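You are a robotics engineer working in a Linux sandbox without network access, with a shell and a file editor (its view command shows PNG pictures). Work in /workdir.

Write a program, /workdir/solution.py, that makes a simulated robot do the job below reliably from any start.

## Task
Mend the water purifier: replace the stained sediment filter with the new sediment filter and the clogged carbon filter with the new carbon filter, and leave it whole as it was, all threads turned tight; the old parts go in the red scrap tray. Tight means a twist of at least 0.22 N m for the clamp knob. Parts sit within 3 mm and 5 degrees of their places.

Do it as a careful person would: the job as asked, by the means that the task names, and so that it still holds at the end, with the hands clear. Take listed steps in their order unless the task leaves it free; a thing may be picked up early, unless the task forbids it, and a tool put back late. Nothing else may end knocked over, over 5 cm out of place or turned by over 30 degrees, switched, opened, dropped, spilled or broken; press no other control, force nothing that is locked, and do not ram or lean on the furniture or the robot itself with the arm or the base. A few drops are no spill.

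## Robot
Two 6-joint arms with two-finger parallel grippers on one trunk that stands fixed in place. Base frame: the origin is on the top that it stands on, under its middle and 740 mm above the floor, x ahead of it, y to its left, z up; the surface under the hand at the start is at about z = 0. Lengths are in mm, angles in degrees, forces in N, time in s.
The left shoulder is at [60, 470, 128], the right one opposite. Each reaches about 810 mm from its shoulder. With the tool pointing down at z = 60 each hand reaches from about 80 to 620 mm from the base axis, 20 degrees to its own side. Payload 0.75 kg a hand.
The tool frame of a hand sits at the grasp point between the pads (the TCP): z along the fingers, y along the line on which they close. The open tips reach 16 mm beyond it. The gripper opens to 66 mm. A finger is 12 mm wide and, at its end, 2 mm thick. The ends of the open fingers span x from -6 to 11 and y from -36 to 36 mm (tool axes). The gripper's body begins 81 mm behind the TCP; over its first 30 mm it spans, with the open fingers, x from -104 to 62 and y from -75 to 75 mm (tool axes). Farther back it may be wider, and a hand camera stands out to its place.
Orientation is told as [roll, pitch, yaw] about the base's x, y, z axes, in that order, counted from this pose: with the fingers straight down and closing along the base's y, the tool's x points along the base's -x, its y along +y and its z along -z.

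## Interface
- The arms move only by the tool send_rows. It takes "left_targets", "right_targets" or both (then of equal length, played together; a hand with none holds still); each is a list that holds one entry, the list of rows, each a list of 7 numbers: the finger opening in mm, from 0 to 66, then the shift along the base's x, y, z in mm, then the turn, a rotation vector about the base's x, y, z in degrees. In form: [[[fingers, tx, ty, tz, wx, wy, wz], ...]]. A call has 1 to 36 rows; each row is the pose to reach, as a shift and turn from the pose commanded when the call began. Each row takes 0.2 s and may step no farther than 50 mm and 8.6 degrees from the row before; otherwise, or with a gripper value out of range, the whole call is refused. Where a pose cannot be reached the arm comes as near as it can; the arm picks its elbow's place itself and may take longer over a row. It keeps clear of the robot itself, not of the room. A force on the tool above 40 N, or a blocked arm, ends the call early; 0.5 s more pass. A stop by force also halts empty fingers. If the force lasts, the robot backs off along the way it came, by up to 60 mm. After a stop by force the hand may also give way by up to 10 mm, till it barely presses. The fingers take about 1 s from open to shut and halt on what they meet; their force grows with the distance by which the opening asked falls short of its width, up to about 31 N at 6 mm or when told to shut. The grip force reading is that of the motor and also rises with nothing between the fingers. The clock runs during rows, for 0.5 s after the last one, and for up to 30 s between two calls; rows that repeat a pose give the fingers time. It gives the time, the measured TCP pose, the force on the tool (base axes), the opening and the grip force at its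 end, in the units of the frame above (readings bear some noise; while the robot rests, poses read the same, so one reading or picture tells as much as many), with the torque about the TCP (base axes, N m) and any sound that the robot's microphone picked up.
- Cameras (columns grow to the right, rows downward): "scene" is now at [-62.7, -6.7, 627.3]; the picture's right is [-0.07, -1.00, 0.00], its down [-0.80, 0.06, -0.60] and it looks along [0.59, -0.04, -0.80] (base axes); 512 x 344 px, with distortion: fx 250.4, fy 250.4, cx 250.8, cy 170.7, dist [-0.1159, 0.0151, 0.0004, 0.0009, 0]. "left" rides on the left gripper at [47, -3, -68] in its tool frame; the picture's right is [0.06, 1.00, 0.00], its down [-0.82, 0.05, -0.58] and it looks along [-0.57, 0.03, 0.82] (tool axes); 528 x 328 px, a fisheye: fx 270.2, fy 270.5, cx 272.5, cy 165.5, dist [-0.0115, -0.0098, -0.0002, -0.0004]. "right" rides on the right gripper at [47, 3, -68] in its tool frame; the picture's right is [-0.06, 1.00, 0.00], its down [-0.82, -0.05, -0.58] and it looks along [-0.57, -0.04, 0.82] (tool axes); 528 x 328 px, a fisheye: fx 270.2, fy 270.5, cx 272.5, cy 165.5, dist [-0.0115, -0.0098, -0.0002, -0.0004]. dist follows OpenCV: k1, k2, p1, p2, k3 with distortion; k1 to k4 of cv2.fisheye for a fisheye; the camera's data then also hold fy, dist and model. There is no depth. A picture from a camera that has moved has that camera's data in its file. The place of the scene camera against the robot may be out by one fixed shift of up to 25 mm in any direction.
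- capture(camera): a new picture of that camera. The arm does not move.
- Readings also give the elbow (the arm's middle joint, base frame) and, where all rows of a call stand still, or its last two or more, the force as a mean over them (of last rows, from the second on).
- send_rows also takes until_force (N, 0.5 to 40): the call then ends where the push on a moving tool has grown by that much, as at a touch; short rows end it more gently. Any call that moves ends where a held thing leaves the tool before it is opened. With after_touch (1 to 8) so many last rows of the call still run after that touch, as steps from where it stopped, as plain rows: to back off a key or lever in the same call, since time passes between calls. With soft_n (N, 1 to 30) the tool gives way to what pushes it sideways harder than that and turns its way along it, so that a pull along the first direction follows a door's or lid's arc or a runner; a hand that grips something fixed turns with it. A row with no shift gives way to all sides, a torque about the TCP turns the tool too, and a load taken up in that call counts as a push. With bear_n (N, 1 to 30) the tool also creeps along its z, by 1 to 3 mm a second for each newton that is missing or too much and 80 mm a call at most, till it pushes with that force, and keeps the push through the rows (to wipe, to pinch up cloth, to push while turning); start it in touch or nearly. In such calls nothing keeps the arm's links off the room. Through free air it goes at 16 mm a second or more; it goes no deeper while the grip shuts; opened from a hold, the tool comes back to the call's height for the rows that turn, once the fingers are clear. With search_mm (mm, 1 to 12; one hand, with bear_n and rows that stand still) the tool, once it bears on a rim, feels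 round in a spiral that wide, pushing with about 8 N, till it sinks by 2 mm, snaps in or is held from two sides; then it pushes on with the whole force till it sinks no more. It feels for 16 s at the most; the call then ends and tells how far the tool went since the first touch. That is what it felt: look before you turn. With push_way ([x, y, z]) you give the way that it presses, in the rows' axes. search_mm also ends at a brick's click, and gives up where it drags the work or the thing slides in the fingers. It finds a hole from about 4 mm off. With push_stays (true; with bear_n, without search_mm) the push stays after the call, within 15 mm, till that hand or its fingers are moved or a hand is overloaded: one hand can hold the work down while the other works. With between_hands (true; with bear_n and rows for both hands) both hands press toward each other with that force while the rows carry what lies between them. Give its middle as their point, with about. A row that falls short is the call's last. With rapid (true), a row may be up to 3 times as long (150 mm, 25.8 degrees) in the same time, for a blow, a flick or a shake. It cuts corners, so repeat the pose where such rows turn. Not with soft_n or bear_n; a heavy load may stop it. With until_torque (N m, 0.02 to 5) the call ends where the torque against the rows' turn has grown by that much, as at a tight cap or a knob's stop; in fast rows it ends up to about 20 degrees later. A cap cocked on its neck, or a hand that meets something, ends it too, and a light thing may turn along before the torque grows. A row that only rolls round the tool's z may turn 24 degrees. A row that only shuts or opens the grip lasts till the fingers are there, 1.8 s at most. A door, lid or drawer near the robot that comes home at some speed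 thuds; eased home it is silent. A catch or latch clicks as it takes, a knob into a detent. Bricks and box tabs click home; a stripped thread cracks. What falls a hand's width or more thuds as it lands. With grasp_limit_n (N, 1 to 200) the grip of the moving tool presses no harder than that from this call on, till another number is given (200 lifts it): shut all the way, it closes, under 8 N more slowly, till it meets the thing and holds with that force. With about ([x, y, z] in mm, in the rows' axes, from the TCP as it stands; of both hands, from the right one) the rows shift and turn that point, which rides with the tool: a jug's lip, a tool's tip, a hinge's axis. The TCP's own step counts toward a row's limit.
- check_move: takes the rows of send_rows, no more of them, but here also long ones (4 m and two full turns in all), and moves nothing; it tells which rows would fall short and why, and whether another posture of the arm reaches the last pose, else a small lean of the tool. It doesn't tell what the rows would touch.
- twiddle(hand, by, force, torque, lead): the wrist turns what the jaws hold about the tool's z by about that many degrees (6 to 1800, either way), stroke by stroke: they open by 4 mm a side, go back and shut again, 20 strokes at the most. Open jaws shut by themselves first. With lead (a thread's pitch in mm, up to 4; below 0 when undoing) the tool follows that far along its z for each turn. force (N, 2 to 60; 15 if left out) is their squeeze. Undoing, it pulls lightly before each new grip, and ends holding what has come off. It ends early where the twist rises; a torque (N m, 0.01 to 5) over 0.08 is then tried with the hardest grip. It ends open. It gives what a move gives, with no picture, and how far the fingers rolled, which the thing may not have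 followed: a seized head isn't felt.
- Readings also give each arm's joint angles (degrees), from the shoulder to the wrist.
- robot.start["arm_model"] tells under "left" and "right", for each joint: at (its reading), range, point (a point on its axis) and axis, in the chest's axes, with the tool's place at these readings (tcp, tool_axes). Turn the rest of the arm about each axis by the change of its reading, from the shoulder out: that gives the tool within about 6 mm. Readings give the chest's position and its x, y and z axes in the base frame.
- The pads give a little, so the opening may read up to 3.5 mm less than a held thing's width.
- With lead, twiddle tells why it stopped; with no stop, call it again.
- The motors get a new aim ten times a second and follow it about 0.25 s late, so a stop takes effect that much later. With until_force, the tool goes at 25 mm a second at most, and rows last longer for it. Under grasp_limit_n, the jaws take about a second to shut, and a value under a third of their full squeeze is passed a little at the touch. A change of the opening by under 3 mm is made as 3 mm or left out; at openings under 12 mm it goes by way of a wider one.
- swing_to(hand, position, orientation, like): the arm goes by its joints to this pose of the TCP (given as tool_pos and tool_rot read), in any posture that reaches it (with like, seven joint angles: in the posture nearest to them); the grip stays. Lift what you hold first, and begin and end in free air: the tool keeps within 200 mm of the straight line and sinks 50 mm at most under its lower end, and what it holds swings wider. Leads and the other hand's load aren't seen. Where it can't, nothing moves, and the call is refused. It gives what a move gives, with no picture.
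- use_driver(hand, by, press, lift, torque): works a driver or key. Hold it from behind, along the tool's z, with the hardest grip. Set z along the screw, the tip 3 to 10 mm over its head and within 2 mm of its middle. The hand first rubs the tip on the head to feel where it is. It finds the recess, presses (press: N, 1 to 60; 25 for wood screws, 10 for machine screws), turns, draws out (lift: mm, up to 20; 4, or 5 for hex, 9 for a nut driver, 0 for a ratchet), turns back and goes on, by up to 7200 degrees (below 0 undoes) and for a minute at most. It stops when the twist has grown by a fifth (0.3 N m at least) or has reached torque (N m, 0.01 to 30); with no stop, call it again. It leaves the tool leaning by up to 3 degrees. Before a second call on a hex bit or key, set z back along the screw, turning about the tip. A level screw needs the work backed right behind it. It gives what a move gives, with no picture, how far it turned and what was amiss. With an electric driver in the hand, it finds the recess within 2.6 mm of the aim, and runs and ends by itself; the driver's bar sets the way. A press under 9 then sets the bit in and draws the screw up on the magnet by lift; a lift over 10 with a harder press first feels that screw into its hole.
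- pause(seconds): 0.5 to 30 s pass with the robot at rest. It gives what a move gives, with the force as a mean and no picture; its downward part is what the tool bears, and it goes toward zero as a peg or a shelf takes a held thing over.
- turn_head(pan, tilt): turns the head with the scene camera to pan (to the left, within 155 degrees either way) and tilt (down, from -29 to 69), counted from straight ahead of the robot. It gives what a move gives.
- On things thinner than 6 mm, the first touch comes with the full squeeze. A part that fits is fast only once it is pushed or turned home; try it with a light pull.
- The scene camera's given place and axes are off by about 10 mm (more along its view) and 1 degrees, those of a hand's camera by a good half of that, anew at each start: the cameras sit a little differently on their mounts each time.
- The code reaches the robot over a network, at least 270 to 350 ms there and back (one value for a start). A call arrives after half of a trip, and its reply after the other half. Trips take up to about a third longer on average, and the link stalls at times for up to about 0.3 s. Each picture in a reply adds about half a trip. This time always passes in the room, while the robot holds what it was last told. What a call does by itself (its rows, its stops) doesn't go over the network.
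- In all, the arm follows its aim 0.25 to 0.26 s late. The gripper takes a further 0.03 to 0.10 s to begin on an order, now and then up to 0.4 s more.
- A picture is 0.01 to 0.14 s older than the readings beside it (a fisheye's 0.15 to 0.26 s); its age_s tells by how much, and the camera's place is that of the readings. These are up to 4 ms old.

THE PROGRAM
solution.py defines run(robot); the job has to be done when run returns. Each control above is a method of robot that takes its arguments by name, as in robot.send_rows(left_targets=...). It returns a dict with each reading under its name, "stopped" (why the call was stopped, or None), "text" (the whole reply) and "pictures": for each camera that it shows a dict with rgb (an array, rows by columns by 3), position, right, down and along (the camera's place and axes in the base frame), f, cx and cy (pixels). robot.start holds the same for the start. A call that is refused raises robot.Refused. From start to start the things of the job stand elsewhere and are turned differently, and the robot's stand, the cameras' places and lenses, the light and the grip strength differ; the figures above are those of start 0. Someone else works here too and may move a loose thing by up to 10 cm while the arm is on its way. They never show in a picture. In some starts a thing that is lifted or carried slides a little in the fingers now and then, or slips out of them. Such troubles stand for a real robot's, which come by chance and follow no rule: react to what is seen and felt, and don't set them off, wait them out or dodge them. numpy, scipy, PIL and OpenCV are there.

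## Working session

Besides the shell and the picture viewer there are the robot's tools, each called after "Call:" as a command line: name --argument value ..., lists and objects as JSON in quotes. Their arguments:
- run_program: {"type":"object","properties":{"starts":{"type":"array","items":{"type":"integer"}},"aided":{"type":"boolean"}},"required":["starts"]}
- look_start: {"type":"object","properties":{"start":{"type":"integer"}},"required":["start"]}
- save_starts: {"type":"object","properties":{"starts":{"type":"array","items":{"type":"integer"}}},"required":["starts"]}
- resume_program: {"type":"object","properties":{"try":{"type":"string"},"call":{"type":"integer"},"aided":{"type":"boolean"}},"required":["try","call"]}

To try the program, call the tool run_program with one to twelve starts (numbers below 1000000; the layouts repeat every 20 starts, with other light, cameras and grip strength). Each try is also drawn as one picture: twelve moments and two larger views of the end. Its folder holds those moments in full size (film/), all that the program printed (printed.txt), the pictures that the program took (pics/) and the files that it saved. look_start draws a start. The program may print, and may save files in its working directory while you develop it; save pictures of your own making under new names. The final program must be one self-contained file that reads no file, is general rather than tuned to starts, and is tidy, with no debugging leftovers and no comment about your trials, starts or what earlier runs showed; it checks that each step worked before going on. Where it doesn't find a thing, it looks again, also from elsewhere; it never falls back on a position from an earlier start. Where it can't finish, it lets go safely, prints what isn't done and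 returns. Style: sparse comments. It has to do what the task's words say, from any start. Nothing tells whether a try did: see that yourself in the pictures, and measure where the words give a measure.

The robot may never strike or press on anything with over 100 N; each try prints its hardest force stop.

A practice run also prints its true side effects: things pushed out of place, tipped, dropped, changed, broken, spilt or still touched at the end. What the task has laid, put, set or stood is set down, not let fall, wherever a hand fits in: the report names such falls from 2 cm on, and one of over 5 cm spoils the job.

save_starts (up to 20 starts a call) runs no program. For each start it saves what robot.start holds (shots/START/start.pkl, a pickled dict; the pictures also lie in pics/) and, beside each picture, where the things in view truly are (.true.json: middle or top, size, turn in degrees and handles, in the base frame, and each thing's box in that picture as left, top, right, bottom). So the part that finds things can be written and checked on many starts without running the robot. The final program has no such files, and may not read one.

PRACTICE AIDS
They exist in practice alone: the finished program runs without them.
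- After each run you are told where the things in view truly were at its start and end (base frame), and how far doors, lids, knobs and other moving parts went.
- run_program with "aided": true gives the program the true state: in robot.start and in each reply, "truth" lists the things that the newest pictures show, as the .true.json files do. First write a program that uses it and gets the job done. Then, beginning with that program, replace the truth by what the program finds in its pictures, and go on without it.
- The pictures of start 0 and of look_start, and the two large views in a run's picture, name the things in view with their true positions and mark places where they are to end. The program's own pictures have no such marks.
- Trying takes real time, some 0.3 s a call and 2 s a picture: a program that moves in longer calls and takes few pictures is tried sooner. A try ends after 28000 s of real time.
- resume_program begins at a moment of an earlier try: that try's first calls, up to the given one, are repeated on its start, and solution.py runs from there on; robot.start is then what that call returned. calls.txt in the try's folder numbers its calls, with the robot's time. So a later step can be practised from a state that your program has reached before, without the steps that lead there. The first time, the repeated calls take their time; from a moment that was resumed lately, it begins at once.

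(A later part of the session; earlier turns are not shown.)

```bash
cd /workdir; head -c 29000 dev/p7_steps.py
```

```text
# ---------------------------------------------------------------- the job

class Job(Table):
    def __init__(self, robot):
        super().__init__(robot)
        self.cover = Thing('cover', COVER, 68, 34, 62, (0, 90, 115, 140, 164, 180), under_grip((70.5, 0, 24), 7, 60, 44))
        self.knob = Thing('clamp knob', KNOB, 9, 34, 30, (0, 90, 180), under_grip((0, 0, 13), 34, 13, 40))
        self.head = Thing('filter head', HEAD, 22, 40, 66, (0, 166, 180), under_grip((38, 38, 4), 55, 10, 24))
        self.old = {'sediment': Thing('stained sediment filter', filter_model('brown'), 78, 44, 32),
                    'carbon': Thing('clogged carbon filter', filter_model('soot'), 78, 44, 32)}
        self.new = {'sediment': Thing('new sediment filter', filter_model('white'), 78, 44, 32),
                    'carbon': Thing('new carbon filter', filter_model('blue'), 78, 44, 32)}
        self.scrap = Thing('scrap tray', tray_model('red', 30))
        self.spares = Thing('spares tray', tray_model('purple', 13))
        self.seats = {self.head: pose(HEAD_SEAT), self.knob: pose(KNOB_SEAT), self.cover: pose(COVER_SEAT)}
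        self.purifier.parts = dict(self.seats)
        self.seats.update({filters[kind]: pose(SOCKETS[kind]) for filters in (self.old, self.new) for kind in filters})
        self.standing += [self.scrap, self.spares, *self.new.values()]
        self.surveyed = self.oriented = self.tight = False

    def survey(self):
        """Find everything. What a hand's camera shows of the purifier corrects the scene camera's place."""
        purifier = self.purifier
        self.clear()
        for hand in self.hands.values():
            hand.calibrate()
        self.find(purifier, 480)
        self.near, self.far = sorted(self.hands.values(), key=lambda hand: norm(purifier.pose[:3, 3] - SHOULDER[hand.name]))
        self.sight(self.near, purifier)
        self.clear()
        seen = self.spot(self.scene(), copy.copy(purifier), 70, 40)
        if seen is None or norm((purifier.pose - seen)[:3, 3] + self.scene_shift) > 55:
            raise Trouble('the cameras disagree about the purifier')
        self.scene_shift += (purifier.pose - seen)[:3, 3]
        for thing in (self.scrap, self.spares):
            self.find(thing, 480)
        for thing in self.new.values():
            thing.pose = shifted(self.spares.pose, Z * 4)
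            self.find(thing)
        self.head.pose = self.free_places(self.head, [self.near])[0][0]
        self.reserved, self.surveyed = [self.head], True

    def remove_cover(self):
        self.put_aside(self.far, self.cover)

    def at_knob(self, hand, spin):
        """The tool pose round the knob, finger tips just over the head, with the wrist rolled by spin."""
        point = apply(self.purifier.pose, (KNOB_SEAT + self.purifier.parts[self.knob][:3, 3]) / 2 + Z * self.knob.contact)
        yaw = bearing(hand.name, point)
        return pose(point, pointing(yaw, hand.tilt_for(point + Z * 10, yaw))) @ pose(-Z * PAD[2], rot(Z * spin))

    def knob_height(self, hand):
        """Measure the knob's lift off its seat, against the head."""
        picture, seat = hand.picture(), self.purifier.parts[self.knob]
        if not any(hand.look(self.purifier, *search, picture) for search in ((6, 4, 2), (18, 8, 12))):
            raise Trouble('the clamp knob cannot be made out')
        camera = hand.mount @ inv(hand.pose)
        guesses = [camera @ self.purifier.pose @ seat @ pose(Z * dz) for dz in (0, -2.5, 2.5)]
        T = max((refine(picture, KNOB.edges, G, G, [1, 1, 5, 0.1, 0.1, 0.01]) for G in guesses), key=lambda fit: fit[1])[0]
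        return (inv(camera @ self.purifier.pose) @ T)[2, 3] - KNOB_SEAT[2]

    def take_knob(self, hand, spin):
        """Roll the open hand to spin and shut it on the knob. Gives the knob's lift off its seat."""
        hand.roll(hand.pose, spin - hand.spin)
        for _ in range(6):
            height = self.knob_height(hand)
            if (np.abs(difference(self.at_knob(hand, spin), hand.pose)[:3]) > [1.8, 1.8, 4.8]).any():
                hand.settle(self.at_knob(hand, spin), 1.1, 3, step=6)
                continue
            hand.fingers(0)
            if abs(hand.width - self.knob.top.width) < 3:
                hand.grasp = inv(hand.pose) @ self.pose_of(self.knob)
                return height
            hand.fingers(52)
            hand.go(shifted(hand.pose, Z * 4))
        raise Trouble('the fingers do not close on the clamp knob')

    def reach_knob(self, hand):
        self.sight(hand, self.purifier)
        point = apply(self.pose_of(self.knob), Z * self.knob.contact)
        yaw = bearing(hand.name, point)
        hold = inv(self.pose_of(self.knob)) @ holding(point, yaw, hand.tilt_for(point + Z * 45, yaw))
        self.close_in(hand, self.knob, self.knob.top, hold)

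    def unscrew(self):
        hand, parts = self.near, self.purifier.parts
        self.reach_knob(hand)
        for _ in range(14):
            height = (self.take_knob(hand, SWEEP / 2) + parts[self.knob][2, 3] - KNOB_SEAT[2]) / 2
            off = height > THREAD - 1 and self.comes_off(hand)
            if not off:
                hand.roll(hand.pose, -SWEEP, STROKE)
                parts[self.knob] = pose(KNOB_SEAT + Z * min(height + STROKE, THREAD))
                off = height + STROKE > THREAD - 0.5 and self.comes_off(hand)
            if off:
                hand.roll(hand.pose, -hand.spin)
                return self.park(hand)
            hand.fingers(52)
        raise Trouble('the clamp knob does not come off')

    def comes_off(self, hand):
        """Pull lightly at the knob, and lift it off if it follows."""
        start, seat, hand.held = hand.pose, self.purifier.parts.pop(self.knob), self.knob
        hand.send([start] * 11, bear_n=2, push_way=[0, 0, 1])
        picture = hand.picture()
        hand.inspect(picture)
        hand.look(self.purifier, 8, 14, 4, picture)
        gap = (hand.pose @ hand.grasp)[2, 3] - KNOB_SEAT[2]
        if gap > THREAD + 4:
            self.lift(hand, max(34 - gap, 1))
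            return True
        hand.go(start, 3)
        hand.held, self.purifier.parts[self.knob] = None, seat
        return False

    def remove_head(self):
        self.reserved = []
        self.put_aside(self.near, self.head)

    def orient(self):
        """Tell by the filters' colours which way round the open purifier stands."""
        hand, purifier = self.near, self.purifier
        purifier.own, purifier.parts = OPEN_BODY, {old: self.seats[old] for old in self.old.values()}
        hand.recall(purifier)
        hand.travel(hand.viewpoint(apply(purifier.pose, Z * 126), 200), self.headroom(hand))
        picture, camera = hand.picture(), hand.mount @ inv(hand.pose)
        turns = [pose(R=rot(Z * yaw)) for yaw in (0, 90, 180, 270)]
        fits = [locate(picture, purifier.model, camera, purifier.pose @ turn, 20, 8, 5, 4) for turn in turns]
        turn = turns[np.argmax([fit.share + fit.tint for fit in fits])]
        purifier.pose, purifier.views = purifier.pose @ turn, {}
        for part in (self.head, self.cover):
            self.seats[part] = inv(turn) @ self.seats[part]
        if not hand.look(purifier, 20, 8, 5, picture):
            raise Trouble('the open purifier cannot be made out')
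        self.oriented = True

    def scrap_place(self, hand):
        """A corner of the scrap tray: the farthest one, or the one opposite what is already in it."""
        corners = [self.scrap.pose @ pose((x, y, 4)) for x in (-28, 28) for y in (-28, 28)]
        shunned = [self.pose_of(part)[:3, 3] for part in self.scrap.parts] or [SHOULDER[hand.name]]
        return max(corners, key=lambda corner: min(norm(corner[:3, 3] - at) for at in shunned))

    def discard(self, old):
        hand = self.best_hand(old, self.scrap.pose @ pose(Z * 4))
        self.fetch(hand, old, self.scrap_place(hand))
        hand.recall(self.scrap)
        for _ in range(3):
            place = self.scrap.pose @ pose(Z * 59)
            place = shifted(place, -(rot(Z * bearing(hand.name, place[:3, 3])) @ X) * 65)
            self.carry(hand, place @ self.facing(hand, place) @ inv(hand.grasp))
            if hand.look(self.scrap, 55, 0, 8):
                place = self.scrap_place(hand)
                self.set_down(hand, place @ self.facing(hand, place))
                self.standing.remove(old)
                self.scrap.parts[old] = inv(self.scrap.pose) @ old.pose
                return
            self.find(self.scrap)
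        raise Trouble('the scrap tray cannot be made out')

    def toward(self, hand, seat):
        """A function that gives the tool pose which holds the load some way off its seat."""
        hand.recall(self.purifier)
        turn = self.facing(hand, self.purifier.pose @ seat)
        return lambda by: self.purifier.pose @ shifted(seat, by) @ turn @ inv(hand.grasp)

    def line_up(self, hand, at, height):
        """Hold the load at a height over its seat, measuring both."""
        for _ in range(4):
            hand.settle(at(Z * height), 0.8, 2, step=12)
            picture = hand.picture()
            hand.inspect(picture)
            if not hand.look(self.purifier, 8, 5, 3, picture):
                raise Trouble('the purifier cannot be made out')
            if norm((at(Z * height) - hand.pose)[:2, 3]) < 1.2:
                break

    def insert(self, new):
        purifier, seat = self.purifier, self.seats[new]
        hand = self.best_hand(new, purifier.pose @ seat)
        self.fetch(hand, new, purifier.pose @ seat)
        at = self.toward(hand, seat)
        self.carry(hand, at(seat[:3, 3] * [0.8, 0.8, 0] + Z * 34))
        if not hand.look(purifier, 25, 10, 6):
            raise Trouble('the purifier is not where it was seen')
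        for _ in range(3):
            self.line_up(hand, at, 24)
            if self.sink(hand, purifier.pose @ seat, 12):
                purifier.parts[new] = seat
                hand.release()
                hand.look(purifier)
                return
        raise Trouble(f'the {new.name} does not go into its socket')

    def behold(self):
        """Measure the purifier by the scene camera. Gives the camera's direction and the purifier's pose in its frame."""
        self.clear()
        self.face(heading(self.purifier.pose[:2, 3] + [60, 0]), 55)
        picture = self.scene()
        seen = self.spot(picture, copy.copy(self.purifier), 40, 15)
        if seen is None:
            raise Trouble('the purifier is not where it was seen')
        return self.gaze, inv(picture.pose) @ seen

    def trace(self, view, part, guess, spread, hand=None):
        """Fit the head or the cover to the scene camera's picture. The poses are in the purifier's frame."""
        gaze, camera = view
        self.face(*gaze)
        picture = self.scene()
        if hand:
            hide_hull(picture, apply(camera @ guess @ inv(hand.grasp), jaws(hand.width)))
        guess, edges = camera @ guess, (COVER_OUTLINE if part is self.cover else part.own).edges
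        fits = [refine(picture, edges, T, guess, spread, (4, 3, 2, 2)) for _, T in slide(picture, edges, guess, 14, 4)]
        T, share, _ = max(fits, key=lambda fit: fit[1])
        if share < 0.45:
            raise Trouble(f'the {part.name} cannot be made out over the purifier')
        return inv(camera) @ T

    def guide(self, hand, view):
        """Place the purifier under a load that hides it from the hand's camera."""
        guess = inv(self.purifier.pose) @ hand.pose @ hand.grasp
        seen = self.trace(view, hand.held, guess, [12, 12, 0.8 if hand.held is self.cover else 0.1, 0.01, 0.01, 4], hand)
        hand.adopt(self.purifier, hand.grasp @ inv(seen))

    def work_in(self, hand, at, rim):
        """Lower the load past the rim of its seat, circling and twisting a little so that it finds the way in."""
        heights = np.interp(range(36), [0, 11], [(hand.pose - at(Z * 0))[2, 3], rim - 10])
        sizes = np.sin(np.interp(range(36), [6, 35], [0, np.pi]))
        path = [at(Z * height + rot(Z * 40 * i) @ X * 4.5 * size) @ hand.grasp @ pose(R=rot(Z * 3 * size * np.sin(1.1 * i))) @ inv(hand.grasp)
                for i, (height, size) in enumerate(zip(heights, sizes))]
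        hand.send(hand.shaken(path, np.interp(range(36), [29, 34], [0.7, 0])))

    def fit(self, hand, part, heights, rim):
        """Bring the head or the cover down onto the purifier, guided by the scene camera."""
        purifier, seat = self.purifier, self.seats[part]
        view = self.behold()
        self.fetch(hand, part, shifted(purifier.pose @ seat, Z * 52))
        hand.inspect()
        at = self.toward(hand, seat)
        self.carry(hand, at(Z * 68))
        for _ in range(4):
            hand.inspect()
            self.guide(hand, view)
            for height in heights:
                for _ in range(3):
                    hand.settle(at(Z * height), 0.8, 2, step=8)
                    self.guide(hand, view)
                    off = difference(at(Z * height) @ hand.grasp, hand.pose @ hand.grasp)
                    if norm(off[:2]) < 1.8 and norm(off[3:]) < 1.5:
                        break
            self.work_in(hand, at, rim)
            if self.sink(hand, purifier.pose @ seat, rim) if part is self.head else self.bear(hand, purifier.pose @ seat, 5) < 2.8:
                part.pose, part.astray = purifier.pose @ seat, True
                hand.release()
                self.clear()
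                play = 0.3 if part is self.head else 8
                off = difference(seat, self.trace(view, part, seat, [play, play, 4, 3, 3, 4]))
                if (np.abs(off) > [3.5, 3.5, 4, 2.5, 2.5, 4]).any():
                    raise Trouble(f'the {part.name} sits askew')
                purifier.parts[part], part.astray = seat, False
                return
            hand.go(at(Z * 60), 7)
        raise Trouble(f'the {part.name} does not go on')

    def fit_head(self):
        self.fit(self.near, self.head, [52], 40)
        self.purifier.own, self.purifier.parts = CLOSED_BODY, {self.head: self.purifier.parts[self.head]}

    def fit_cover(self):
        self.fit(self.far, self.cover, [52, 20], 7)

    def fit_knob(self):
        hand, purifier, seat = self.near, self.purifier, pose(KNOB_SEAT + Z * THREAD)
        self.fetch(hand, self.knob, purifier.pose @ seat)
        hand.inspect()
        at = self.toward(hand, seat)
        self.carry(hand, at(Z * 30))
        if not hand.look(purifier, 25, 10, 6):
            raise Trouble('the purifier is not where it was seen')
        self.line_up(hand, at, 15)
        if not self.sink(hand, purifier.pose @ seat, 6.5):
            raise Trouble('the clamp knob does not go onto its rod')
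        hand.held, purifier.parts[self.knob] = None, seat
        hand.fingers(52)

    def tighten(self):
        """Screw the knob down, then turn it on in small steps until its twist is well past tight."""
        hand, parts = self.near, self.purifier.parts
        if norm((hand.pose - self.at_knob(hand, 0))[:3, 3]) > 15:
            self.reach_knob(hand)
        twist = lambda: -hand.read('torque') @ hand.pose[:3, 2]
        running = [0.1]
        for _ in range(14):
            height = (self.take_knob(hand, -SWEEP / 2) + parts[self.knob][2, 3] - KNOB_SEAT[2]) / 2
            stopped = hand.roll(hand.pose, SWEEP, rate=20 if height > 2 else 12, bear_n=2, push_way=[0, 0, -1], until_torque=0.15)['stopped']
            height -= PITCH * (SWEEP / 2 + hand.spin) / 360
            parts[self.knob] = pose(KNOB_SEAT + Z * max(height, 0))
            if not stopped:
                running.append(twist())
            while stopped and height < 2 and hand.spin < SWEEP / 2:
                if twist() > np.median(running) + TWIST:
                    self.tight = True
                    break
                hand.roll(hand.pose, 7)
            hand.fingers(52)
            if self.tight:
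                self.lift(hand, 40)
                hand.roll(hand.pose, -hand.spin)
                hand.grip = None
                return
        raise Trouble('the clamp knob does not get tight')

    def steps(self):
        """The steps in their order: what each is to achieve, how it is done, and whether that is so now."""
        fitted = lambda part: part in self.purifier.parts
        aside = lambda part: part in self.standing
        yield 'find the parts', self.survey, lambda: self.surveyed
        yield 'take the cover off', self.remove_cover, lambda: aside(self.cover)
        yield 'unscrew the clamp knob', self.unscrew, lambda: aside(self.knob)
        yield 'take the filter head off', self.remove_head, lambda: aside(self.head)
        yield 'find the old filters', self.orient, lambda: self.oriented
        for old, new in zip(self.old.values(), self.new.values()):
            yield f'scrap the {old.name}', functools.partial(self.discard, old), lambda old=old: old in self.scrap.parts
            yield f'fit the {new.name}', functools.partial(self.insert, new), functools.partial(fitted, new)
        yield 'put the filter head back', self.fit_head, lambda: fitted(self.head)
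        yield 'put the clamp knob back', self.fit_knob, lambda: fitted(self.knob)
        yield 'tighten the clamp knob', self.tighten, lambda: self.tight
        yield 'put the cover back', self.fit_cover, lambda: fitted(self.cover)

    def recover(self):
        """After a mishap: free the hands, stand up what has fallen, and measure the purifier anew."""
        self.free_hands()
        for thing in filter(lambda thing: thing.astray, self.seats):
            self.search(thing)
            if thing is self.knob and lean_of(thing.pose) < 25 and norm((thing.pose - self.purifier.pose)[:3, 3] - KNOB_SEAT) < 22:
                self.purifier.parts[thing], thing.astray = pose(KNOB_SEAT + Z * THREAD), False  # back on its thread
            else:
                self.rescue(thing)
        if self.head in self.standing and not self.oriented:
            self.purifier.own, self.purifier.parts = STRIPPED_BODY, {}
        if self.surveyed:
            self.sight(self.near, self.purifier)

    def attempt(self, what, step, done):
        """Try a step a few times, mending what went wrong in between. Tells whether it worked."""
        for number in range(6):
            try:
                if number:
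                    self.recover()
                if not done():
                    if self.surveyed and not any(hand.grip for hand in self.hands.values()):
                        self.before = self.overview()
                    step()
                return True
            except (Trouble, ValueError, self.robot.Refused) as trouble:
                print(f'Trying to {what}: {trouble}.')
        return False

    def leave(self):
        for _ in range(3):
            try:
                return self.free_hands()
            except (Trouble, ValueError, self.robot.Refused) as trouble:
                print(f'Trying to free the hands: {trouble}.')

    def work(self):
        steps = list(self.steps())
        while steps and self.attempt(*steps[0]):
            steps.pop(0)
        self.leave()
        print('Not done: ' + '; '.join(what for what, *_ in steps) + '.' if steps else 'The purifier is mended.')


def run(robot):
    Job(robot).work()
```

```bash
cd /workdir; cat dev/dbg.py; cat mk.sh mkm.py dev/final.sh dev/sum.sh dev/pr.sh; cat dev/g4.py dev/g2.py; ls; ls runs 2>/dev/null | tail -20
```

```text
# ---- practice scaffolding
import pickle,base64,sys,io,time
np.set_printoptions(precision=1,suppress=True,linewidth=200)
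FITS=[]
class Spy:
    def __init__(s,r,n0=0):
        s.r=r; s.start=r.start; s.Refused=r.Refused; s.log=[]; s.n0=n0; s.truth={t['name']:t for t in r.start.get('truth',[])}; s.last=dict(r.start)
    def __getattr__(s,n):
        if n.startswith('__'): raise AttributeError(n)
        f=getattr(s.r,n)
        def g(**k):
            drop=n=='send_rows' and dropping(k)
            o=f(**k); s.last.update(o)
            if drop:
                s.log.append((n,k,o)); k={drop:[[[0.]*7]*3]}; o=f(**k); s.last.update(o)
            if n=='capture': s.truth={t['name']:t for t in o.get('truth',[])}
            s.log.append((n,k,o))
            if o.get('stopped'): print('      STOP',s.n,o['stopped'][:110])
            for w in ('thud','click','crack'):
                if w in o.get('text',''): print('      SOUND',s.n,[l for l in o['text'].split('\n') if w in l])
            return o
        return g
    @property
    def n(s): return s.n0+len(s.log)
    def tr(s,*names):
        return ' '.join(f"{n.split()[0][:4]}{n.split()[1][:4]}{[int(v) for v in t['centre']]}y{t.get('yaw') or 0:.0f}t{t.get('tilt')}" for n,t in s.truth.items() if any(k in n for k in names) and 'centre' in t)
PLAN={}; SPY=None; DROPS={}; JOB=[]
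def dropping(k):
    key=next(x for x in k if 'targets' in x); h=JOB[0].hands[key.split('_')[0]]
    if not h.held or not DROPS.get(h.held.name) or len(k)>1: return
    rows=np.array(k[key][0]); run=np.cumsum(norm(np.diff(rows[:,1:4],axis=0,prepend=0),axis=1)); D=DROPS[h.held.name]
    if run[-1]<D[0]: D[0]-=run[-1]; return
    i=int(np.argmax(run>=D.pop(0))); rows=np.vstack([rows,[rows[-1]]*3])[:min(i+3,36)]; rows[i:,0]=66; k[key]=[rows.tolist()]; print('   DROP',h.held.name); return key
def show(h,tag=''):
    T=h.pose
    print('   ',tag,'#%d t%.0f'%(SPY.n,h.readings['time_s']),h.name,T[:3,3],'z',T[:3,2]*57.3,'q6',h.read('joint angles')[6],'F',h.read('contact_force'),'Tz %.2f'%h.read('torque')[2],'w',h.width)
_locate=locate
LAST=[0,0]
def locate(picture,model,camera,guess,*a):
    t=time.time(); o=_locate(picture,model,camera,guess,*a); LAST[:]=o[1],o[2],time.time()-t
    FITS.append((SPY.n,picture.rgb.astype('u1'),np.packbits(picture.clear),{k:getattr(picture,k) for k in('focal','centre','dist','fisheye','pose','size')},[(type(x).__name__,vars(x)) for x in model.shapes],model.spots,model.period,camera,guess,a,tuple(o)))
    return o
_look=Hand.look
def look(h,thing,*a,**k):
    G=thing.pose; ok=_look(h,thing,*a,**k); W=thing.pose
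    key={'purifier':['cover','head','knob'] if len(thing.parts)>2 else ['head','knob','water']}.get(thing.name,[thing.name])
    print(f"      look #{SPY.n} {h.name[0]} {thing.name} {'ok' if ok else 'FAIL'} q{LAST[0]:.2f} c{LAST[1]:.2f} {LAST[2]:.1f}s",*((apply(W,thing.own.middle),'l%.0f'%lean_of(W),'d',difference(G,W)) if thing.astray else (W[:2,3],'y%.1f'%yaw_of(W),'d',W[:2,3]-G[:2,3],'skew',rotvec(h.skew)[:2],'rise %.1f'%h.rise)),SPY.tr(*key))
    return ok
Hand.look=look
_inspect=Hand.inspect
def inspect(h,*a,**k):
    ok=_inspect(h,*a,**k); W=h.pose@h.grasp
    print(f"      inspect #{SPY.n} {h.held.name} {'ok' if ok else 'FAIL'}",h.grasp[:3,3],'axis',h.grasp[:2,2]*57.3,'at',W[:3,3],'y%.1f'%yaw_of(W),SPY.tr(h.held.name))
    return ok
Hand.inspect=inspect
_spot=Table.spot
def spot(j,p,thing,*a,**k):
    o=_spot(j,p,thing,*a,**k); print(f"      spot #{SPY.n} {thing.name} {'FAIL' if o is None else 'ok'} q{LAST[0]:.2f} c{LAST[1]:.2f} {LAST[2]:.1f}s",thing.pose[:3,3],'y%.0f'%yaw_of(thing.pose),SPY.tr(thing.name)); return o
Table.spot=spot
_send=Hand.send
def send(h,*a,**k):
    th=h.held
    try: return _send(h,*a,**k)
    except Trouble:
        print('SLIP',SPY.n,th.name,'at',th.pose[:3,3],'t=%.0f'%SPY.last['time_s'],(SPY.log[-1][2]['stopped'] or '')[:60],'w',h.width); raise
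Hand.send=send
_search=Table.search
def search(j,th):
    t=time.time()
    try: _search(j,th)
    finally: print('   SEARCH #%d %.0fs'%(SPY.n,time.time()-t),th.name,apply(th.pose,th.own.middle),'lean %.0f'%lean_of(th.pose),SPY.tr(th.name))
Table.search=search
_add=Search.add
def add(s,p,cam,place,r,lift):
    t=time.time(); _add(s,p,cam,place,r,lift); th=s.thing
    pickle.dump((p.data,p.pose,np.packbits(p.clear),cam,place,r,lift,s.lost,th.name),open('hunt_%d_%d.pkl'%(SPY.n,len(s.views)),'wb'))
    cv2.imwrite('hunt_%d.png'%SPY.n,np.where(p.clear[...,None],p.rgb,p.rgb*.4)[...,::-1].astype('u1'))
    print('      hunt #%d %.0fs'%(SPY.n,time.time()-t),'at',place.round(),' | '.join('%.2f/%.2f/%.1f %s l%.0f'%(c,b,d,apply(T,th.own.middle).round(),lean_of(T)) for T,c,b,d in s.leads[:3]),SPY.tr(th.name))
Search.add=add
def _traced(name):
    f=getattr(Job,name)
    def g(j,h,*a,**k):
        o=f(j,h,*a,**k); show(h,name+(' %.1f'%o if isinstance(o,float) else '')); return o
    setattr(Job,name,g)
for _n in ('close_in','seize','bear','lift','carry'): _traced(_n)
_guide=Job.guide
def guide(j,h,v):
    G=inv(j.purifier.pose)@h.pose@h.grasp; _guide(j,h,v); T=inv(j.purifier.pose)@h.pose@h.grasp; q=0; s=j.seats[h.held]; t={n.split()[-1]:v for n,v in SPY.truth.items()}; tr=''
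    if 'purifier' in t and h.held.name.split()[-1] in t:
        P=t['purifier']; L=t[h.held.name.split()[-1]]; c=np.array(P['centre'])-rot(Z*P['yaw'])@[28,0,0]
        tr=((rot(-Z*P['yaw'])@(np.array(L['centre'])-c))[:2],L['centre'][2]-s[2,3]-(39 if h.held is j.cover else 16.5),'y%.0f t%d'%(wrap(L['yaw']-P['yaw']),L['tilt']))
    print('      guide #%d q%.2f'%(SPY.n,q),'guess',(G-s)[:3,3],'seen',(T-s)[:3,3],'y%.1f'%wrap(yaw_of(T)-yaw_of(s)),'lean',T[:2,2]*57.3,'true',*tr)
Job.guide=guide
_choose=Table.choose
def choose(j,h,thing,goal):
    t=time.time(); c,g,H=_choose(j,h,thing,goal); T=j.pose_of(thing)@H
    print('      choose',h.name,thing.name,'cost %.0f spin %.0f lean %.0f %.1fs'%(c,spin_of(h.name,T),180-lean_of(T),time.time()-t)); return c,g,H
Table.choose=choose
_pinit=Picture.__init__
def pinit(p,d): _pinit(p,d); p.data=d
Picture.__init__=pinit
def unpic(d,T,c):
    p=Picture(d); p.pose=T; p.clear=np.unpackbits(c)[:p.clear.size].reshape(p.clear.shape)>0; return p
class _P(pickle.Pickler):
    def persistent_id(s,o):
        if isinstance(o,Spy): return 'robot'
        if o is SPY.readings: return 'readings'
        if isinstance(o,type) and o.__name__ in ('Job','Hand','Thing','Grip','Model','Box','Cylinder','Picture'): return 'class '+o.__name__
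        if isinstance(o,Picture): return ('pic',o.data,o.pose,np.packbits(o.clear))
        if isinstance(o,Model):
            for k,v in globals().items():
                if v is o: return 'class '+k
class _U(pickle.Unpickler):
    def persistent_load(s,i): return unpic(*i[1:]) if isinstance(i,tuple) else SPY if i=='robot' else SPY.readings if i=='readings' else globals()[i[6:]]
def checkpoint(job,name):
    with open(f'ck_{name}_{SPY.n}.pkl','wb') as f: _P(f).dump(job)
    print(f'== {name} done at call {SPY.n}, t={SPY.last["time_s"]:.0f}')
def begin(robot):
    global SPY
    if 'STATES' in globals(): globals()['CALL0'],globals()['STATE']=STATES[min(STATES,key=lambda t:abs(t-robot.start['time_s']))]
    SPY=Spy(robot,globals().get('CALL0',0))
    if 'STATE' in globals():
        SPY.readings=dict(robot.start); JOB.append(_U(io.BytesIO(base64.b64decode(STATE))).load()); return JOB[0]
    job=Job(SPY); JOB.append(job); SPY.readings=job.hands['left'].readings; return job
def finish():
    pickle.dump([(n,k,{a:b for a,b in o.items() if a!='pictures' or KEEP or k.get('camera')=='scene'}) for n,k,o in SPY.log],open('log.pkl','wb')); pickle.dump(FITS,open('fits.pkl','wb'))
KEEP=False
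_recover=Job.recover
def recover(j):
    checkpoint(j,'trouble'); _recover(j); checkpoint(j,'recovered')
Job.recover=recover
def full(job,first=0,last=99):
    try:
        for i,s in enumerate(job.steps()):
            if i<first or i>last: continue
            DROPS.clear()
            if i in PLAN: DROPS[PLAN[i][0]]=[PLAN[i][1]]; print('PLAN',i,PLAN[i])
            if not job.attempt(*s): print('GAVE UP',s[0]); break
            checkpoint(job,'s%d'%i)
        else: print('ALL DONE')
        job.leave()
    finally: finish(); print('.'*2500)
def renew(job):
    class R:
        start={}
    H=Hand; globals()['Hand']=lambda *a:None; new=Job(R); globals()['Hand']=H
    for a,b in zip([job.cover,job.head,job.knob,*job.old.values(),*job.new.values()],[new.cover,new.head,new.knob,*new.old.values(),*new.new.values()]):
        for h in job.hands.values():
            if h.grip is a.top: h.grip=b.top
            elif h.grip and h.grip is vars(a).get('under',vars(a).get('fallen')): h.grip=b.fallen
        for k in 'own contact depth leans top fallen'.split(): setattr(a,k,getattr(b,k))
    for th in (job.purifier,job.scrap,job.spares): th.own.squat=False
    for th in (job.purifier,job.scrap,job.spares,*job.seats): th.missed=getattr(th,'missed',[])
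#!/bin/bash
# mk.sh script [run checkpoint-name]
cd /workdir; cat dev/p[0-9]_*.py dev/dbg.py > solution.py
if [ -n "$2" ]; then f=$(ls runs/$2/ck_$3_*.pkl | tail -1); n=${f##*_}; n=${n%.pkl}; echo "CALL0=$n" >> solution.py; echo "STATE='$(base64 -w0 $f)'" >> solution.py; echo "resume runs/$2 call $n"; fi
cat dev/$1.py >> solution.py; python3 -m py_compile solution.py
#!/usr/bin/env python3
# mkm.py script run:call ...  (several checkpoints in one build, told apart by the robot's time)
import sys,glob,base64,re,os
os.chdir('/workdir')
src=''.join(open(f).read() for f in sorted(glob.glob('dev/p[0-9]_*.py')))+open('dev/dbg.py').read()
S={}
for a in sys.argv[2:]:
    run,call=a.split(':'); f=sorted(glob.glob(f'runs/{run}/ck_*_{call}.pkl'))[-1]
    t=float(re.search(r'done at call %s, t=(\d+)'%call,open(f'runs/{run}/printed.txt').read())[1])
    assert all(abs(t-u)>1.5 for u in S),'same time'
    S[t]=(int(call),base64.b64encode(open(f,'rb').read()).decode()); print(f,t)
src+='STATES=%r\n'%S+open(f'dev/{sys.argv[1]}.py').read()
open('solution.py','w').write(src); compile(src,'s','exec'); print(len(src))
#!/bin/bash
cd /workdir; cat dev/p[0-9]_*.py > solution.py; python3 -m py_compile solution.py; wc -l solution.py; python3 -m pyflakes solution.py 2>/dev/null
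#!/bin/bash
for r in /workdir/runs/$1_*; do echo "--- $(basename $r)"; grep -aE "^(SLIP|Trying|GAVE|ALL DONE|   SEARCH|Traceback|[A-Za-z]*Error|== recovered|Not done|The purifier)|STOP.*limit|STOP.*block" $r/printed.txt | sed 's/ filter//g; s/\[ */[/g; s/  */ /g; s/ done at call//; s/slipped out of the fingers/slipped/' | grep -v "slipped\.$" | cut -c1-150; done
#!/bin/bash
# pr.sh run [from] [to] : printed lines, shortened
sed -n "/${2:-.}/,/${3:-ZZZZ}/p" /workdir/runs/$1/printed.txt | sed 's/watepuri\[[^]]*\]y[-0-9]*t[0-9]* //; s/^ *//; s/ filter//; s/: the force on the tool changed.*//; s/\[ */[/g; s/  */ /g' | grep -v "^\.\.\.\.\." | cut -c1-${W:-170}
def run(robot):
    job=begin(robot); rng=np.random.default_rng(int(robot.start['pictures']['scene']['rgb'].sum()))
    names={1:'cover',2:'clamp knob',3:'filter head',5:'stained sediment filter',6:'new sediment filter',7:'clogged carbon filter',8:'new carbon filter',9:'filter head',10:'clamp knob',12:'cover'}
    for i,n in names.items():
        if i in globals().get('ONLY',names): PLAN[i]=(n,round(rng.uniform(30,160)))
    full(job,globals().get('FIRST',0),globals().get('LAST_STEP',99))
def run(robot):
    job=begin(robot); renew(job)
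    try:
        for _ in range(3):
            try: job.recover(); break
            except Trouble as e: print('TROUBLE',e)
        job.clear(); job.scene(); print(SPY.tr(''))
    finally: finish(); print('.'*2500)
__pycache__
dev
kin.py
mk.sh
mkm.py
mont.py
old
pics
runs
shots
solution.py
start0
v
060_start102
060_start65
061_start66
061_start67
061_start68
061_start69
062_start66
063_start67
064_start66
065_start68
066_start69
067_start69
068_start70
068_start71
068_start72
068_start73
069_start74
069_start75
069_start76
069_start77
```

```bash
cd /workdir; cat dev/off.py dev/tools.py dev/ov.py dev/sub.py; df -h /workdir | tail -1
```

```text
# offline: load a checkpoint.  exec this, then job=load(run,name)
import glob,pickle,io,sys,time
for f in sorted(glob.glob('/workdir/dev/p[0-9]_*.py')): exec(open(f).read())
np.set_printoptions(precision=1,suppress=True,linewidth=200)
def unpic(d,T,c):
    p=Picture(d); p.pose=T; p.clear=np.unpackbits(c)[:p.clear.size].reshape(p.clear.shape)>0; return p
def load(run,name):
    f=sorted(glob.glob(f'/workdir/runs/{run}/ck_{name}_*.pkl'))[0]; n=int(f.split('_')[-1][:-4])
    L=pickle.load(open(f'/workdir/runs/{run}/log.pkl','rb')); R={}
    import re; n0=re.search(r'CALL0=(\d+)',open(f'/workdir/runs/{run}/solution.py').read()); n0=int(n0[1]) if n0 else 0
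    for _,_,o in L[:n-n0]: R.update(o)
    class U(pickle.Unpickler):
        def persistent_load(s,i): return unpic(*i[1:]) if isinstance(i,tuple) else None if i=='robot' else R if i=='readings' else globals()[i[6:]]
    return U(open(f,'rb')).load()
import glob,pickle,json,sys,time,os
for f in sorted(glob.glob('/workdir/dev/p[0-4]_*.py')): exec(open(f).read())
np.set_printoptions(precision=2,suppress=True,linewidth=200)
def toolpose(o,h): return pose(o[h+'_tool_pos'],Rotation.from_euler('xyz',o[h+'_tool_rot'],degrees=True).as_matrix()@DOWN)
def canvas(p,sc=2,gamma=.7,mask=True):
    im=(255*(p.rgb[:,:,::-1]/255)**gamma).astype('u1')
    if mask: im[~p.clear]=im[~p.clear]*.7+np.array([40,0,0])
    return cv2.resize(im,None,fx=sc,fy=sc,interpolation=cv2.INTER_CUBIC)
def draw(im,p,shapes,T,col=(0,255,0)):
    sc=im.shape[1]/p.size[0]
    P=(shapes if callable(shapes) else shapes.edges)(inv(T)[:3,3])[0]
    for u in p.project(apply(T,P)):
        if abs(u).max()<3000: cv2.circle(im,tuple(np.int32((u+.5)*sc)),1,col,-1)
    return im
def sheet(ims,cols,out='/workdir/v/m.png'):
    ims=list(ims)
    H=max(i.shape[0] for i in ims);W=max(i.shape[1] for i in ims)
    ims=[cv2.copyMakeBorder(i,0,H-i.shape[0],0,W-i.shape[1],0) for i in ims]
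    while len(ims)%cols: ims.append(np.zeros_like(ims[0]))
    cv2.imwrite(out,np.vstack([np.hstack(ims[k:k+cols]) for k in range(0,len(ims),cols)]))
def shots(run):
    last={}
    for nm,k,o in pickle.load(open(f'/workdir/runs/{run}/log.pkl','rb')):
        last.update({a:b for a,b in o.items() if a!='pictures'})
        if nm=='capture': yield k['camera'],o['pictures'][k['camera']],dict(last)
def mount(start,h):
    s=pickle.load(open(f'/workdir/shots/{start}/start.pkl','rb')); p=Picture(s['pictures'][h]); N=inv(p.pose)@toolpose(s,h)
    return find_fingers(p,N,66.)+(N,)
def tune(build,x0,views,steps=(2,1,.5,.25),spread=(15,15,15,5,5,5),fixed=()):
    """views: [picture,T]; coordinate search on model sizes"""
    x=dict(x0)
    def cost(x,upd=False):
        m=build(**x);s=0
        for v in views:
            T,q,n=refine(v[0],m.edges,v[1],v[1],spread,reaches=(4,2.5))
            s+=q
            if upd: v[1]=T
        return s/len(views)
    best=cost(x,True)
    for st in steps:
        for rep in range(2):
            ch=False
            for k in x:
                if k in fixed: continue
                for sg in (1,-1):
                    while True:
                        y={**x,k:x[k]+sg*st}; c=cost(y)
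                        if c>best+1e-4: x=y;best=max(c,cost(x,True));ch=True
                        else: break
            if not ch: break
        print(st,x,round(best,4))
    return x
def fits(run):
    """call number -> list of (picture, model, camera, guess, args, result)"""
    out={}
    for n,rgb,clear,at,shapes,spots,period,camera,guess,a,o in pickle.load(open(f'/workdir/runs/{run}/fits.pkl','rb')):
        p=Picture.__new__(Picture); p.__dict__.update(at); p.rgb=rgb.astype('f4'); p.smooth=cv2.GaussianBlur(p.rgb,(0,0),.8)
        p.clear=np.unpackbits(clear)[:rgb.shape[0]*rgb.shape[1]].reshape(rgb.shape[:2])>0
        S=[]
        for c,v in shapes:
            s=globals()[c].__new__(globals()[c]); s.__dict__.update(v); S.append(s)
        out.setdefault(n,[]).append((p,Model(S,spots,period),camera,guess,a,o))
    return out
# ov.py cols scale run:call ...
exec(open('/workdir/dev/tools.py').read())
ims=[];C={}
for a in sys.argv[3:]:
    r,ns=a.split(':')
    F=C.setdefault(r,None) or fits(r); C[r]=F
    for n in ns.split(','):
        p,m,cam,g,args,o=F[int(n)][-1]
        im=draw(canvas(p,float(sys.argv[2]),.55),p,m,o[0]); cv2.putText(im,f'{r[4:]} #{n} q{o[1]:.2f} c{o[2]:.2f}',(5,15),0,.5,(0,255,255),1); ims.append(im)
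sheet(ims,int(sys.argv[1]))
def sub(f,a,b,n=1):
    f='/workdir/dev/'+f; s=open(f).read(); assert s.count(a)>=1,(f,a); open(f,'w').write(s.replace(a,b,n))
def cut(f,a,b,new):
    """replace from the start of a up to (not including) b"""
    f='/workdir/dev/'+f; s=open(f).read(); i=s.index(a); j=s.index(b,i+1) if b else len(s); open(f,'w').write(s[:i]+new+s[j:])
/dev/vda        252G   11G   71G  13% /
```

```bash
cd /workdir; W=190 dev/pr.sh 069_start76 | sed -n '/== s11/,$p' | head -90; ls runs/069_start76 | tr '\n' ' '
```

```text
== s11 done at call 787, t=2166
spot #791 purifier ok q0.79 c0.77 0.4s [346. 67.1 0. ] y-100 puricove[15, -236, 39]y-75t0
choose right cover cost 16 spin 7 lean 36 0.6s
look #794 r cover ok q0.92 c1.00 1.5s [19.4 -239.8] y13.8 d [-0.2 -2.9] skew [-1.2 0.9] rise -0.9 puricove[15, -236, 39]y-75t0
choose right cover cost 16 spin 8 lean 36 0.6s
look #796 r cover ok q0.91 c1.00 0.6s [17.1 -233. ] y13.4 d [-2.2 6.8] skew [-1.4 0.2] rise -1.3 puricove[15, -236, 39]y-75t0
look #799 r cover ok q0.91 c1.00 0.8s [17.6 -233.1] y13.4 d [0.5 -0.1] skew [-1.4 0.2] rise -1.3 puricove[15, -236, 39]y-75t0
look #802 r cover ok q0.76 c0.94 0.2s [15.1 -229.1] y12.4 d [-2.5 4. ] skew [-1.1 -0.2] rise -2.8 puricove[15, -236, 39]y-75t0
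look #805 r cover ok q0.78 c0.93 0.3s [15.1 -229.2] y12.2 d [-0. -0.1] skew [-1.1 -0.3] rise -2.9 puricove[15, -236, 39]y-75t0
close_in #805 t2212 right [16.5 -233.4 80.8] z [-6.9 33.2 -46.2] q6 -8.0 F [1.5 0.1 -0.4] Tz 0.04 w 53.8
seize #806 t2215 right [15.4 -233.1 80.9] z [-7.2 33.3 -46.1] q6 -8.6 F [-1.4 0.8 0.8] Tz -0.03 w 32.9
lift #807 t2217 right [16.4 -235.5 97.2] z [-6.9 32.4 -46.7] q6 -7.1 F [1.4 0.5 -6.7] Tz 0.03 w 32.9
inspect #808 cover ok [44. 1.1 68.1] axis [-33.6 -0.5] at [15. -232.2 16.3] y12.7 puricove[15, -239, 56]y-75t0
carry #809 t2224 right [348.4 76.4 267.5] z [6.3 32.8 -46.6] q6 -20.0 F [-7.6 -12.6 -8.4] Tz 0.05 w 32.9
inspect #810 cover ok [44.6 1.2 67.6] axis [-33.5 -0.6] at [347.8 79.7 186.6] y-10.5 puricove[345, 80, 228]y-99t1
guide #811 q0.00 guess [-5.5 -5.8 61.6] seen [-5.3 -2.3 61.7] y0.6 lean [-0.1 0.5] true [-1.7 -4.2] 64.0 y1 t1
guide #814 q0.00 guess [-0.5 -0.6 49.6] seen [0.6 -0.9 49.7] y-0.2 lean [0. 0.1] true [3.2 -3.4] 52.0 y1 t1
guide #817 q0.00 guess [0.6 2.3 22. ] seen [-1.1 36.5 22.4] y1.1 lean [0.1 -0.3] true [3.5 0.8] 24.0 y1 t1
guide #820 q0.00 guess [1.7 -1.4 21. ] seen [6.6 -38.8 21. ] y-0.1 lean [-0.2 0.2] true [9.3 -37.8] 18.0 y0 t2
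guide #823 q0.00 guess [-0.2 1.3 21.1] seen [0.5 2.1 21. ] y0.4 lean [0. -0.] true [3.1 2.7] 19.0 y1 t3
bear 7.5 #825 t2270 right [353.5 76.9 213.4] z [8.5 33.7 -45.5] q6 -22.0 F [3.4 5.2 7.6] Tz -0.06 w 27.7
inspect #827 cover ok [40.2 2.1 75. ] axis [-30.5 -2.5] at [351.8 82.8 171.1] y-8.6 puricove[346, 68, 211]y-98t3
guide #828 q0.00 guess [-3.9 -1.6 46.1] seen [7.7 -1.1 45.7] y2.4 lean [2.4 2.1] true [9. -1.7] 47.0 y3 t2
guide #831 q0.00 guess [-0. -0.1 57.4] seen [-3.2 8.1 57.4] y0.1 lean [0.5 -0.3] true [1.1 -3.2] 59.0 y1 t2
guide #834 q0.00 guess [-1.7 -0.2 44.9] seen [-2.1 -0. 45. ] y-0.1 lean [-0.1 0. ] true [1.7 -11.2] 47.0 y1 t2
guide #836 q0.00 guess [0.3 0.3 51.7] seen [0.1 -8.8 51.7] y0.3 lean [0.1 0.3] true [3.6 -10.9] 53.0 y1 t1
STOP 837 stopped in row 4 (right hand): the held thing left the tool; the commanded pose is now the measured one
SLIP 837 cover at [347.5 89.2 164.1] t=2298 stopped in row 4 (right hand): the held thing left the tool; w 0.0
Trying to put the cover back: the cover slipped out of the fingers.
== trouble done at call 837, t=2298
hunt #842 10s at [347. 89. 241.] 0.28/0.00/0.1 [344. 49. 158.] l9 | 0.27/0.00/0.1 [345. 49. 156.] l9 | 0.26/0.00/0.1 [345. 48. 156.] l7 puricove[337, 60, 171]y-91t5
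hunt #842 12s at [347. 89. 241.] 0.38/0.00/0.0 [339. 50. 164.] l9 | 0.37/0.00/0.0 [340. 50. 163.] l9 | 0.37/0.00/0.0 [340. 50. 163.] l9 puricove[337, 60, 171]y-91t5
hunt #844 6s at [339. 50. 204.] 1.07/0.67/0.0 [330. 50. 168.] l4 | 1.05/0.68/0.0 [330. 50. 168.] l4 | 1.05/0.68/0.0 [330. 50. 168.] l4 puricove[337, 60, 171]y-91t5
SEARCH #844 36s cover [330.1 50.2 168.2] lean 4 puricove[337, 60, 171]y-91t5
choose left cover cost 6 spin 44 lean 4 0.4s
choose left cover cost 437 spin 45 lean 133 0.1s
choose right cover cost 12 spin -21 lean 24 0.6s
choose right cover cost 448 spin -81 lean 139 0.1s
look #846 l cover ok q0.87 c1.00 0.8s [330.1 50.8 168.1] l4 d [-0.1 0.9 -0.1 0.4 0.2 -0.2] puricove[337, 60, 171]y-91t5
choose left cover cost 6 spin 44 lean 4 0.6s
look #848 l cover ok q0.91 c0.98 0.6s [328.9 51.3 167.6] l5 d [-0.9 0.6 -0.4 0.3 -0.4 -0.7] puricove[337, 60, 171]y-91t5
look #851 l cover ok q0.86 c0.98 0.8s [329.3 51.5 167.5] l5 d [0.5 0.2 -0.1 0.1 -0.2 -0.3] puricove[337, 60, 171]y-91t5
look #854 l cover ok q0.83 c0.94 0.3s [330.1 51.6 167.9] l5 d [0.9 0.1 0.3 -0.1 -0.1 -0.5] puricove[337, 60, 171]y-91t5
close_in #854 t2367 left [328.1 47.9 209.2] z [3.8 3.4 -57.1] q6 41.3 F [3.2 -6.5 0.7] Tz -0.02 w 54.0
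seize #855 t2370 left [327.4 48.6 209.5] z [3.6 3.6 -57.1] q6 41.3 F [-2.6 3. 1.1] Tz -0.02 w 32.9
lift #856 t2373 left [326.7 49.5 268.9] z [3.8 3. -57.1] q6 38.1 F [-1.2 2.8 -2. ] Tz 0.04 w 32.9
carry #857 t2379 left [20.8 235. 113.5] z [-0.1 -1.3 -57.3] q6 -3.2 F [0.6 -2.3 -4.2] Tz -0.02 w 32.9
inspect #858 cover ok [0.6 0.1 79.7] axis [0.3 -0.1] at [20.9 233.8 33.8] y-89.9 puricove[28, 240, 75]y-177t1
bear 8.6 #860 t2384 left [18.5 226.3 88.3] z [0.1 -1. -57.3] q6 -3.4 F [0.8 -0.2 0.8] Tz -0.04 w 32.9
bear 1.6 #861 t2386 left [18.3 226.4 81.3] z [0.1 -0.9 -57.3] q6 -3.4 F [-0.3 -1.2 1.4] Tz -0.07 w 32.9
bear -0.0 #862 t2388 left [18.2 225.9 79.7] z [0.1 -1.1 -57.3] q6 -3.3 F [-1.4 -1.3 5.3] Tz -0.04 w 32.9
bear -0.1 #863 t2391 left [18.2 225.9 79.6] z [-0. -1.1 -57.3] q6 -3.3 F [0.2 -2.2 5.4] Tz -0.01 w 32.9
look #866 l cover ok q0.93 c0.90 0.6s [20.9 229.2] y-90.2 d [2.6 4.3] skew [-2.7 0.9] rise 0.0 puricove[26, 231, 39]y-178t0
look #869 l purifier ok q0.85 c0.98 2.4s [338.6 74.9] y-98.7 d [-2.6 6.6] skew [-2.8 1.5] rise -1.2 filthead[349, 76, 135]y171t0 clamknob[349, 77, 162]y-114t0
== recovered done at call 869, t=2402
spot #873 purifier ok q0.80 c0.76 0.4s [346.7 66.9 0. ] y-100 puricove[26, 231, 39]y-178t0
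choose right cover cost 22 spin -23 lean 40 0.7s
look #876 r cover ok q0.89 c1.00 1.6s [33.7 229.2] y-88.7 d [12.7 -0. ] skew [-1.8 0.7] rise -6.0 puricove[26, 231, 39]y-178t0
choose right cover cost 21 spin -1 lean 36 0.6s
look #878 r cover ok q0.86 c1.00 0.7s [30.6 234.1] y-89.2 d [-3. 4.9] skew [-1.5 0.2] rise -6.9 puricove[26, 231, 39]y-178t0
look #881 r cover ok q0.82 c0.85 0.8s [29.7 236.8] y-89.7 d [-0.9 2.7] skew [-1.3 -0.2] rise -7.8 puricove[26, 231, 39]y-178t0
look #884 r cover ok q0.87 c0.93 0.7s [30.5 234. ] y-89.3 d [0.8 -2.8] skew [-1.5 0.2] rise -7.3 puricove[26, 231, 39]y-178t0
look #888 r cover ok q0.82 c0.67 0.2s [29.7 236.8] y-89.7 d [-0.7 2.8] skew [-1.5 -0.2] rise -8.2 puricove[26, 231, 39]y-178t0
look #892 r cover ok q0.70 c0.66 0.2s [29.8 237.2] y-89.8 d [0.1 0.4] skew [-1.3 -0.2] rise -8.0 puricove[27, 230, 39]y-178t0
look #896 r cover ok q0.78 c0.69 0.3s [30.7 235.3] y-89.5 d [0.9 -1.9] skew [-1.4 -0.2] rise -8.1 puricove[27, 229, 39]y-178t0
look #899 r cover ok q0.71 c0.58 0.3s [31.8 234.3] y-89.3 d [1.1 -1. ] skew [-1.4 -0.2] rise -8.2 puricove[28, 228, 39]y-177t0
close_in #899 t2487 right [31.6 230. 77.3] z [-0.4 33.7 -46.3] q6 2.6 F [-0.8 11.4 0.5] Tz 0.03 w 54.0
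seize #900 t2490 right [32.1 229.7 77.6] z [-0.4 33.6 -46.4] q6 2.6 F [1.6 -0.6 -0.3] Tz -0.03 w 32.9
lift #901 t2492 right [32.9 229. 104.6] z [-0.3 33.5 -46.5] q6 2.7 F [0.5 -16.7 -3.7] Tz 0.02 w 32.9
inspect #902 cover ok [39.6 0.7 67. ] axis [-32.6 -0. ] at [32. 236.1 27.1] y-88.2 puricove[28, 228, 66]y-177t0
carry #903 t2498 right [353.6 85.5 273. ] z [6.7 32.4 -46.8] q6 -16.0 F [-2.4 -3.5 -2.3] Tz -0.07 w 32.9
inspect #904 cover ok [39.7 0.7 67. ] axis [-32.4 -0.2] at [353.6 91.9 195.4] y-101.1 puricove[350, 91, 236]y170t1
guide #905 q0.00 guess [-5.5 -1.8 70.4] seen [-16.3 -0.8 70.9] y-90.4 lean [0.8 0.7] true [-13.4 -1.9] 72.0 y-89 t1
guide #908 q0.00 guess [2.4 0. 56. ] seen [0.5 36.5 56.2] y-88.3 lean [0.2 -0.2] true [4.9 -1.4] 58.0 y-88 t1
guide #911 q0.00 guess [0.5 -0.9 53.7] seen [-0.1 -34.8 53.5] y-88.6 lean [0.1 -0.1] true [4.1 -39.3] 55.0 y-90 t1
guide #914 q0.00 guess [0.1 0.2 54.8] seen [1.3 -1.4 54.8] y-89.7 lean [0.1 -0.1] true [6.4 -4.2] 56.0 y-91 t1
guide #917 q0.00 guess [0.9 1.7 18.4] seen [0.3 1.8 18.3] y-89.7 lean [0. -0.1] true [5.8 -1.3] 20.0 y-92 t1
guide #920 q0.00 guess [-0.8 -0.2 26.1] seen [0.1 -1.5 25.9] y-90.9 lean [0.6 0.1] true [5. -2.4] 28.0 y-92 t1
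bear 2.6 #922 t2553 right [351.2 67.6 205.1] z [8.9 32.1 -46.6] q6 -19.8 F [2.2 5. 4.3] Tz 0.02 w 32.9
== s12 done at call 927, t=2564
ALL DONE
calls.txt ck_recovered_157.pkl ck_recovered_213.pkl ck_recovered_287.pkl ck_recovered_410.pkl ck_recovered_503.pkl ck_recovered_540.pkl ck_recovered_594.pkl ck_recovered_680.pkl ck_recovered_869.pkl ck_s0_15.pkl ck_s10_710.pkl ck_s11_787.pkl ck_s12_927.pkl ck_s1_44.pkl ck_s2_109.pkl ck_s3_157.pkl ck_s4_161.pkl ck_s5_239.pkl ck_s6_309.pkl ck_s7_437.pkl ck_s8_524.pkl ck_s9_621.pkl ck_trouble_123.pkl ck_trouble_177.pkl ck_trouble_253.pkl ck_trouble_327.pkl ck_trouble_352.pkl ck_trouble_455.pkl ck_trouble_534.pkl ck_trouble_562.pkl ck_trouble_644.pkl ck_trouble_837.pkl film film.png fits.pkl hunt_128.png hunt_128_1.pkl hunt_128_2.pkl hunt_131.png hunt_131_3.pkl hunt_134.png hunt_134_4.pkl hunt_182.png hunt_182_1.pkl hunt_182_2.pkl hunt_185.png hunt_185_3.pkl hunt_258.png hunt_258_1.pkl hunt_258_2.pkl hunt_261.png hunt_261_3.pkl hunt_332.png hunt_332_1.pkl hunt_332_2.pkl hunt_335.png hunt_335_3.pkl hunt_365.png hunt_365_1.pkl hunt_365_2.pkl hunt_368.png hunt_368_3.pkl hunt_460.png hunt_460_1.pkl hunt_460_2.pkl hunt_463.png hunt_463_3.pkl hunt_568.png hunt_568_1.pkl hunt_568_2.pkl hunt_571.png hunt_571_3.pkl hunt_649.png hunt_649_1.pkl hunt_649_2.pkl hunt_652.png hunt_652_3.pkl hunt_842.png hunt_842_1.pkl hunt_842_2.pkl hunt_844.png hunt_844_3.pkl log.pkl pics printed.txt solution.py 
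```

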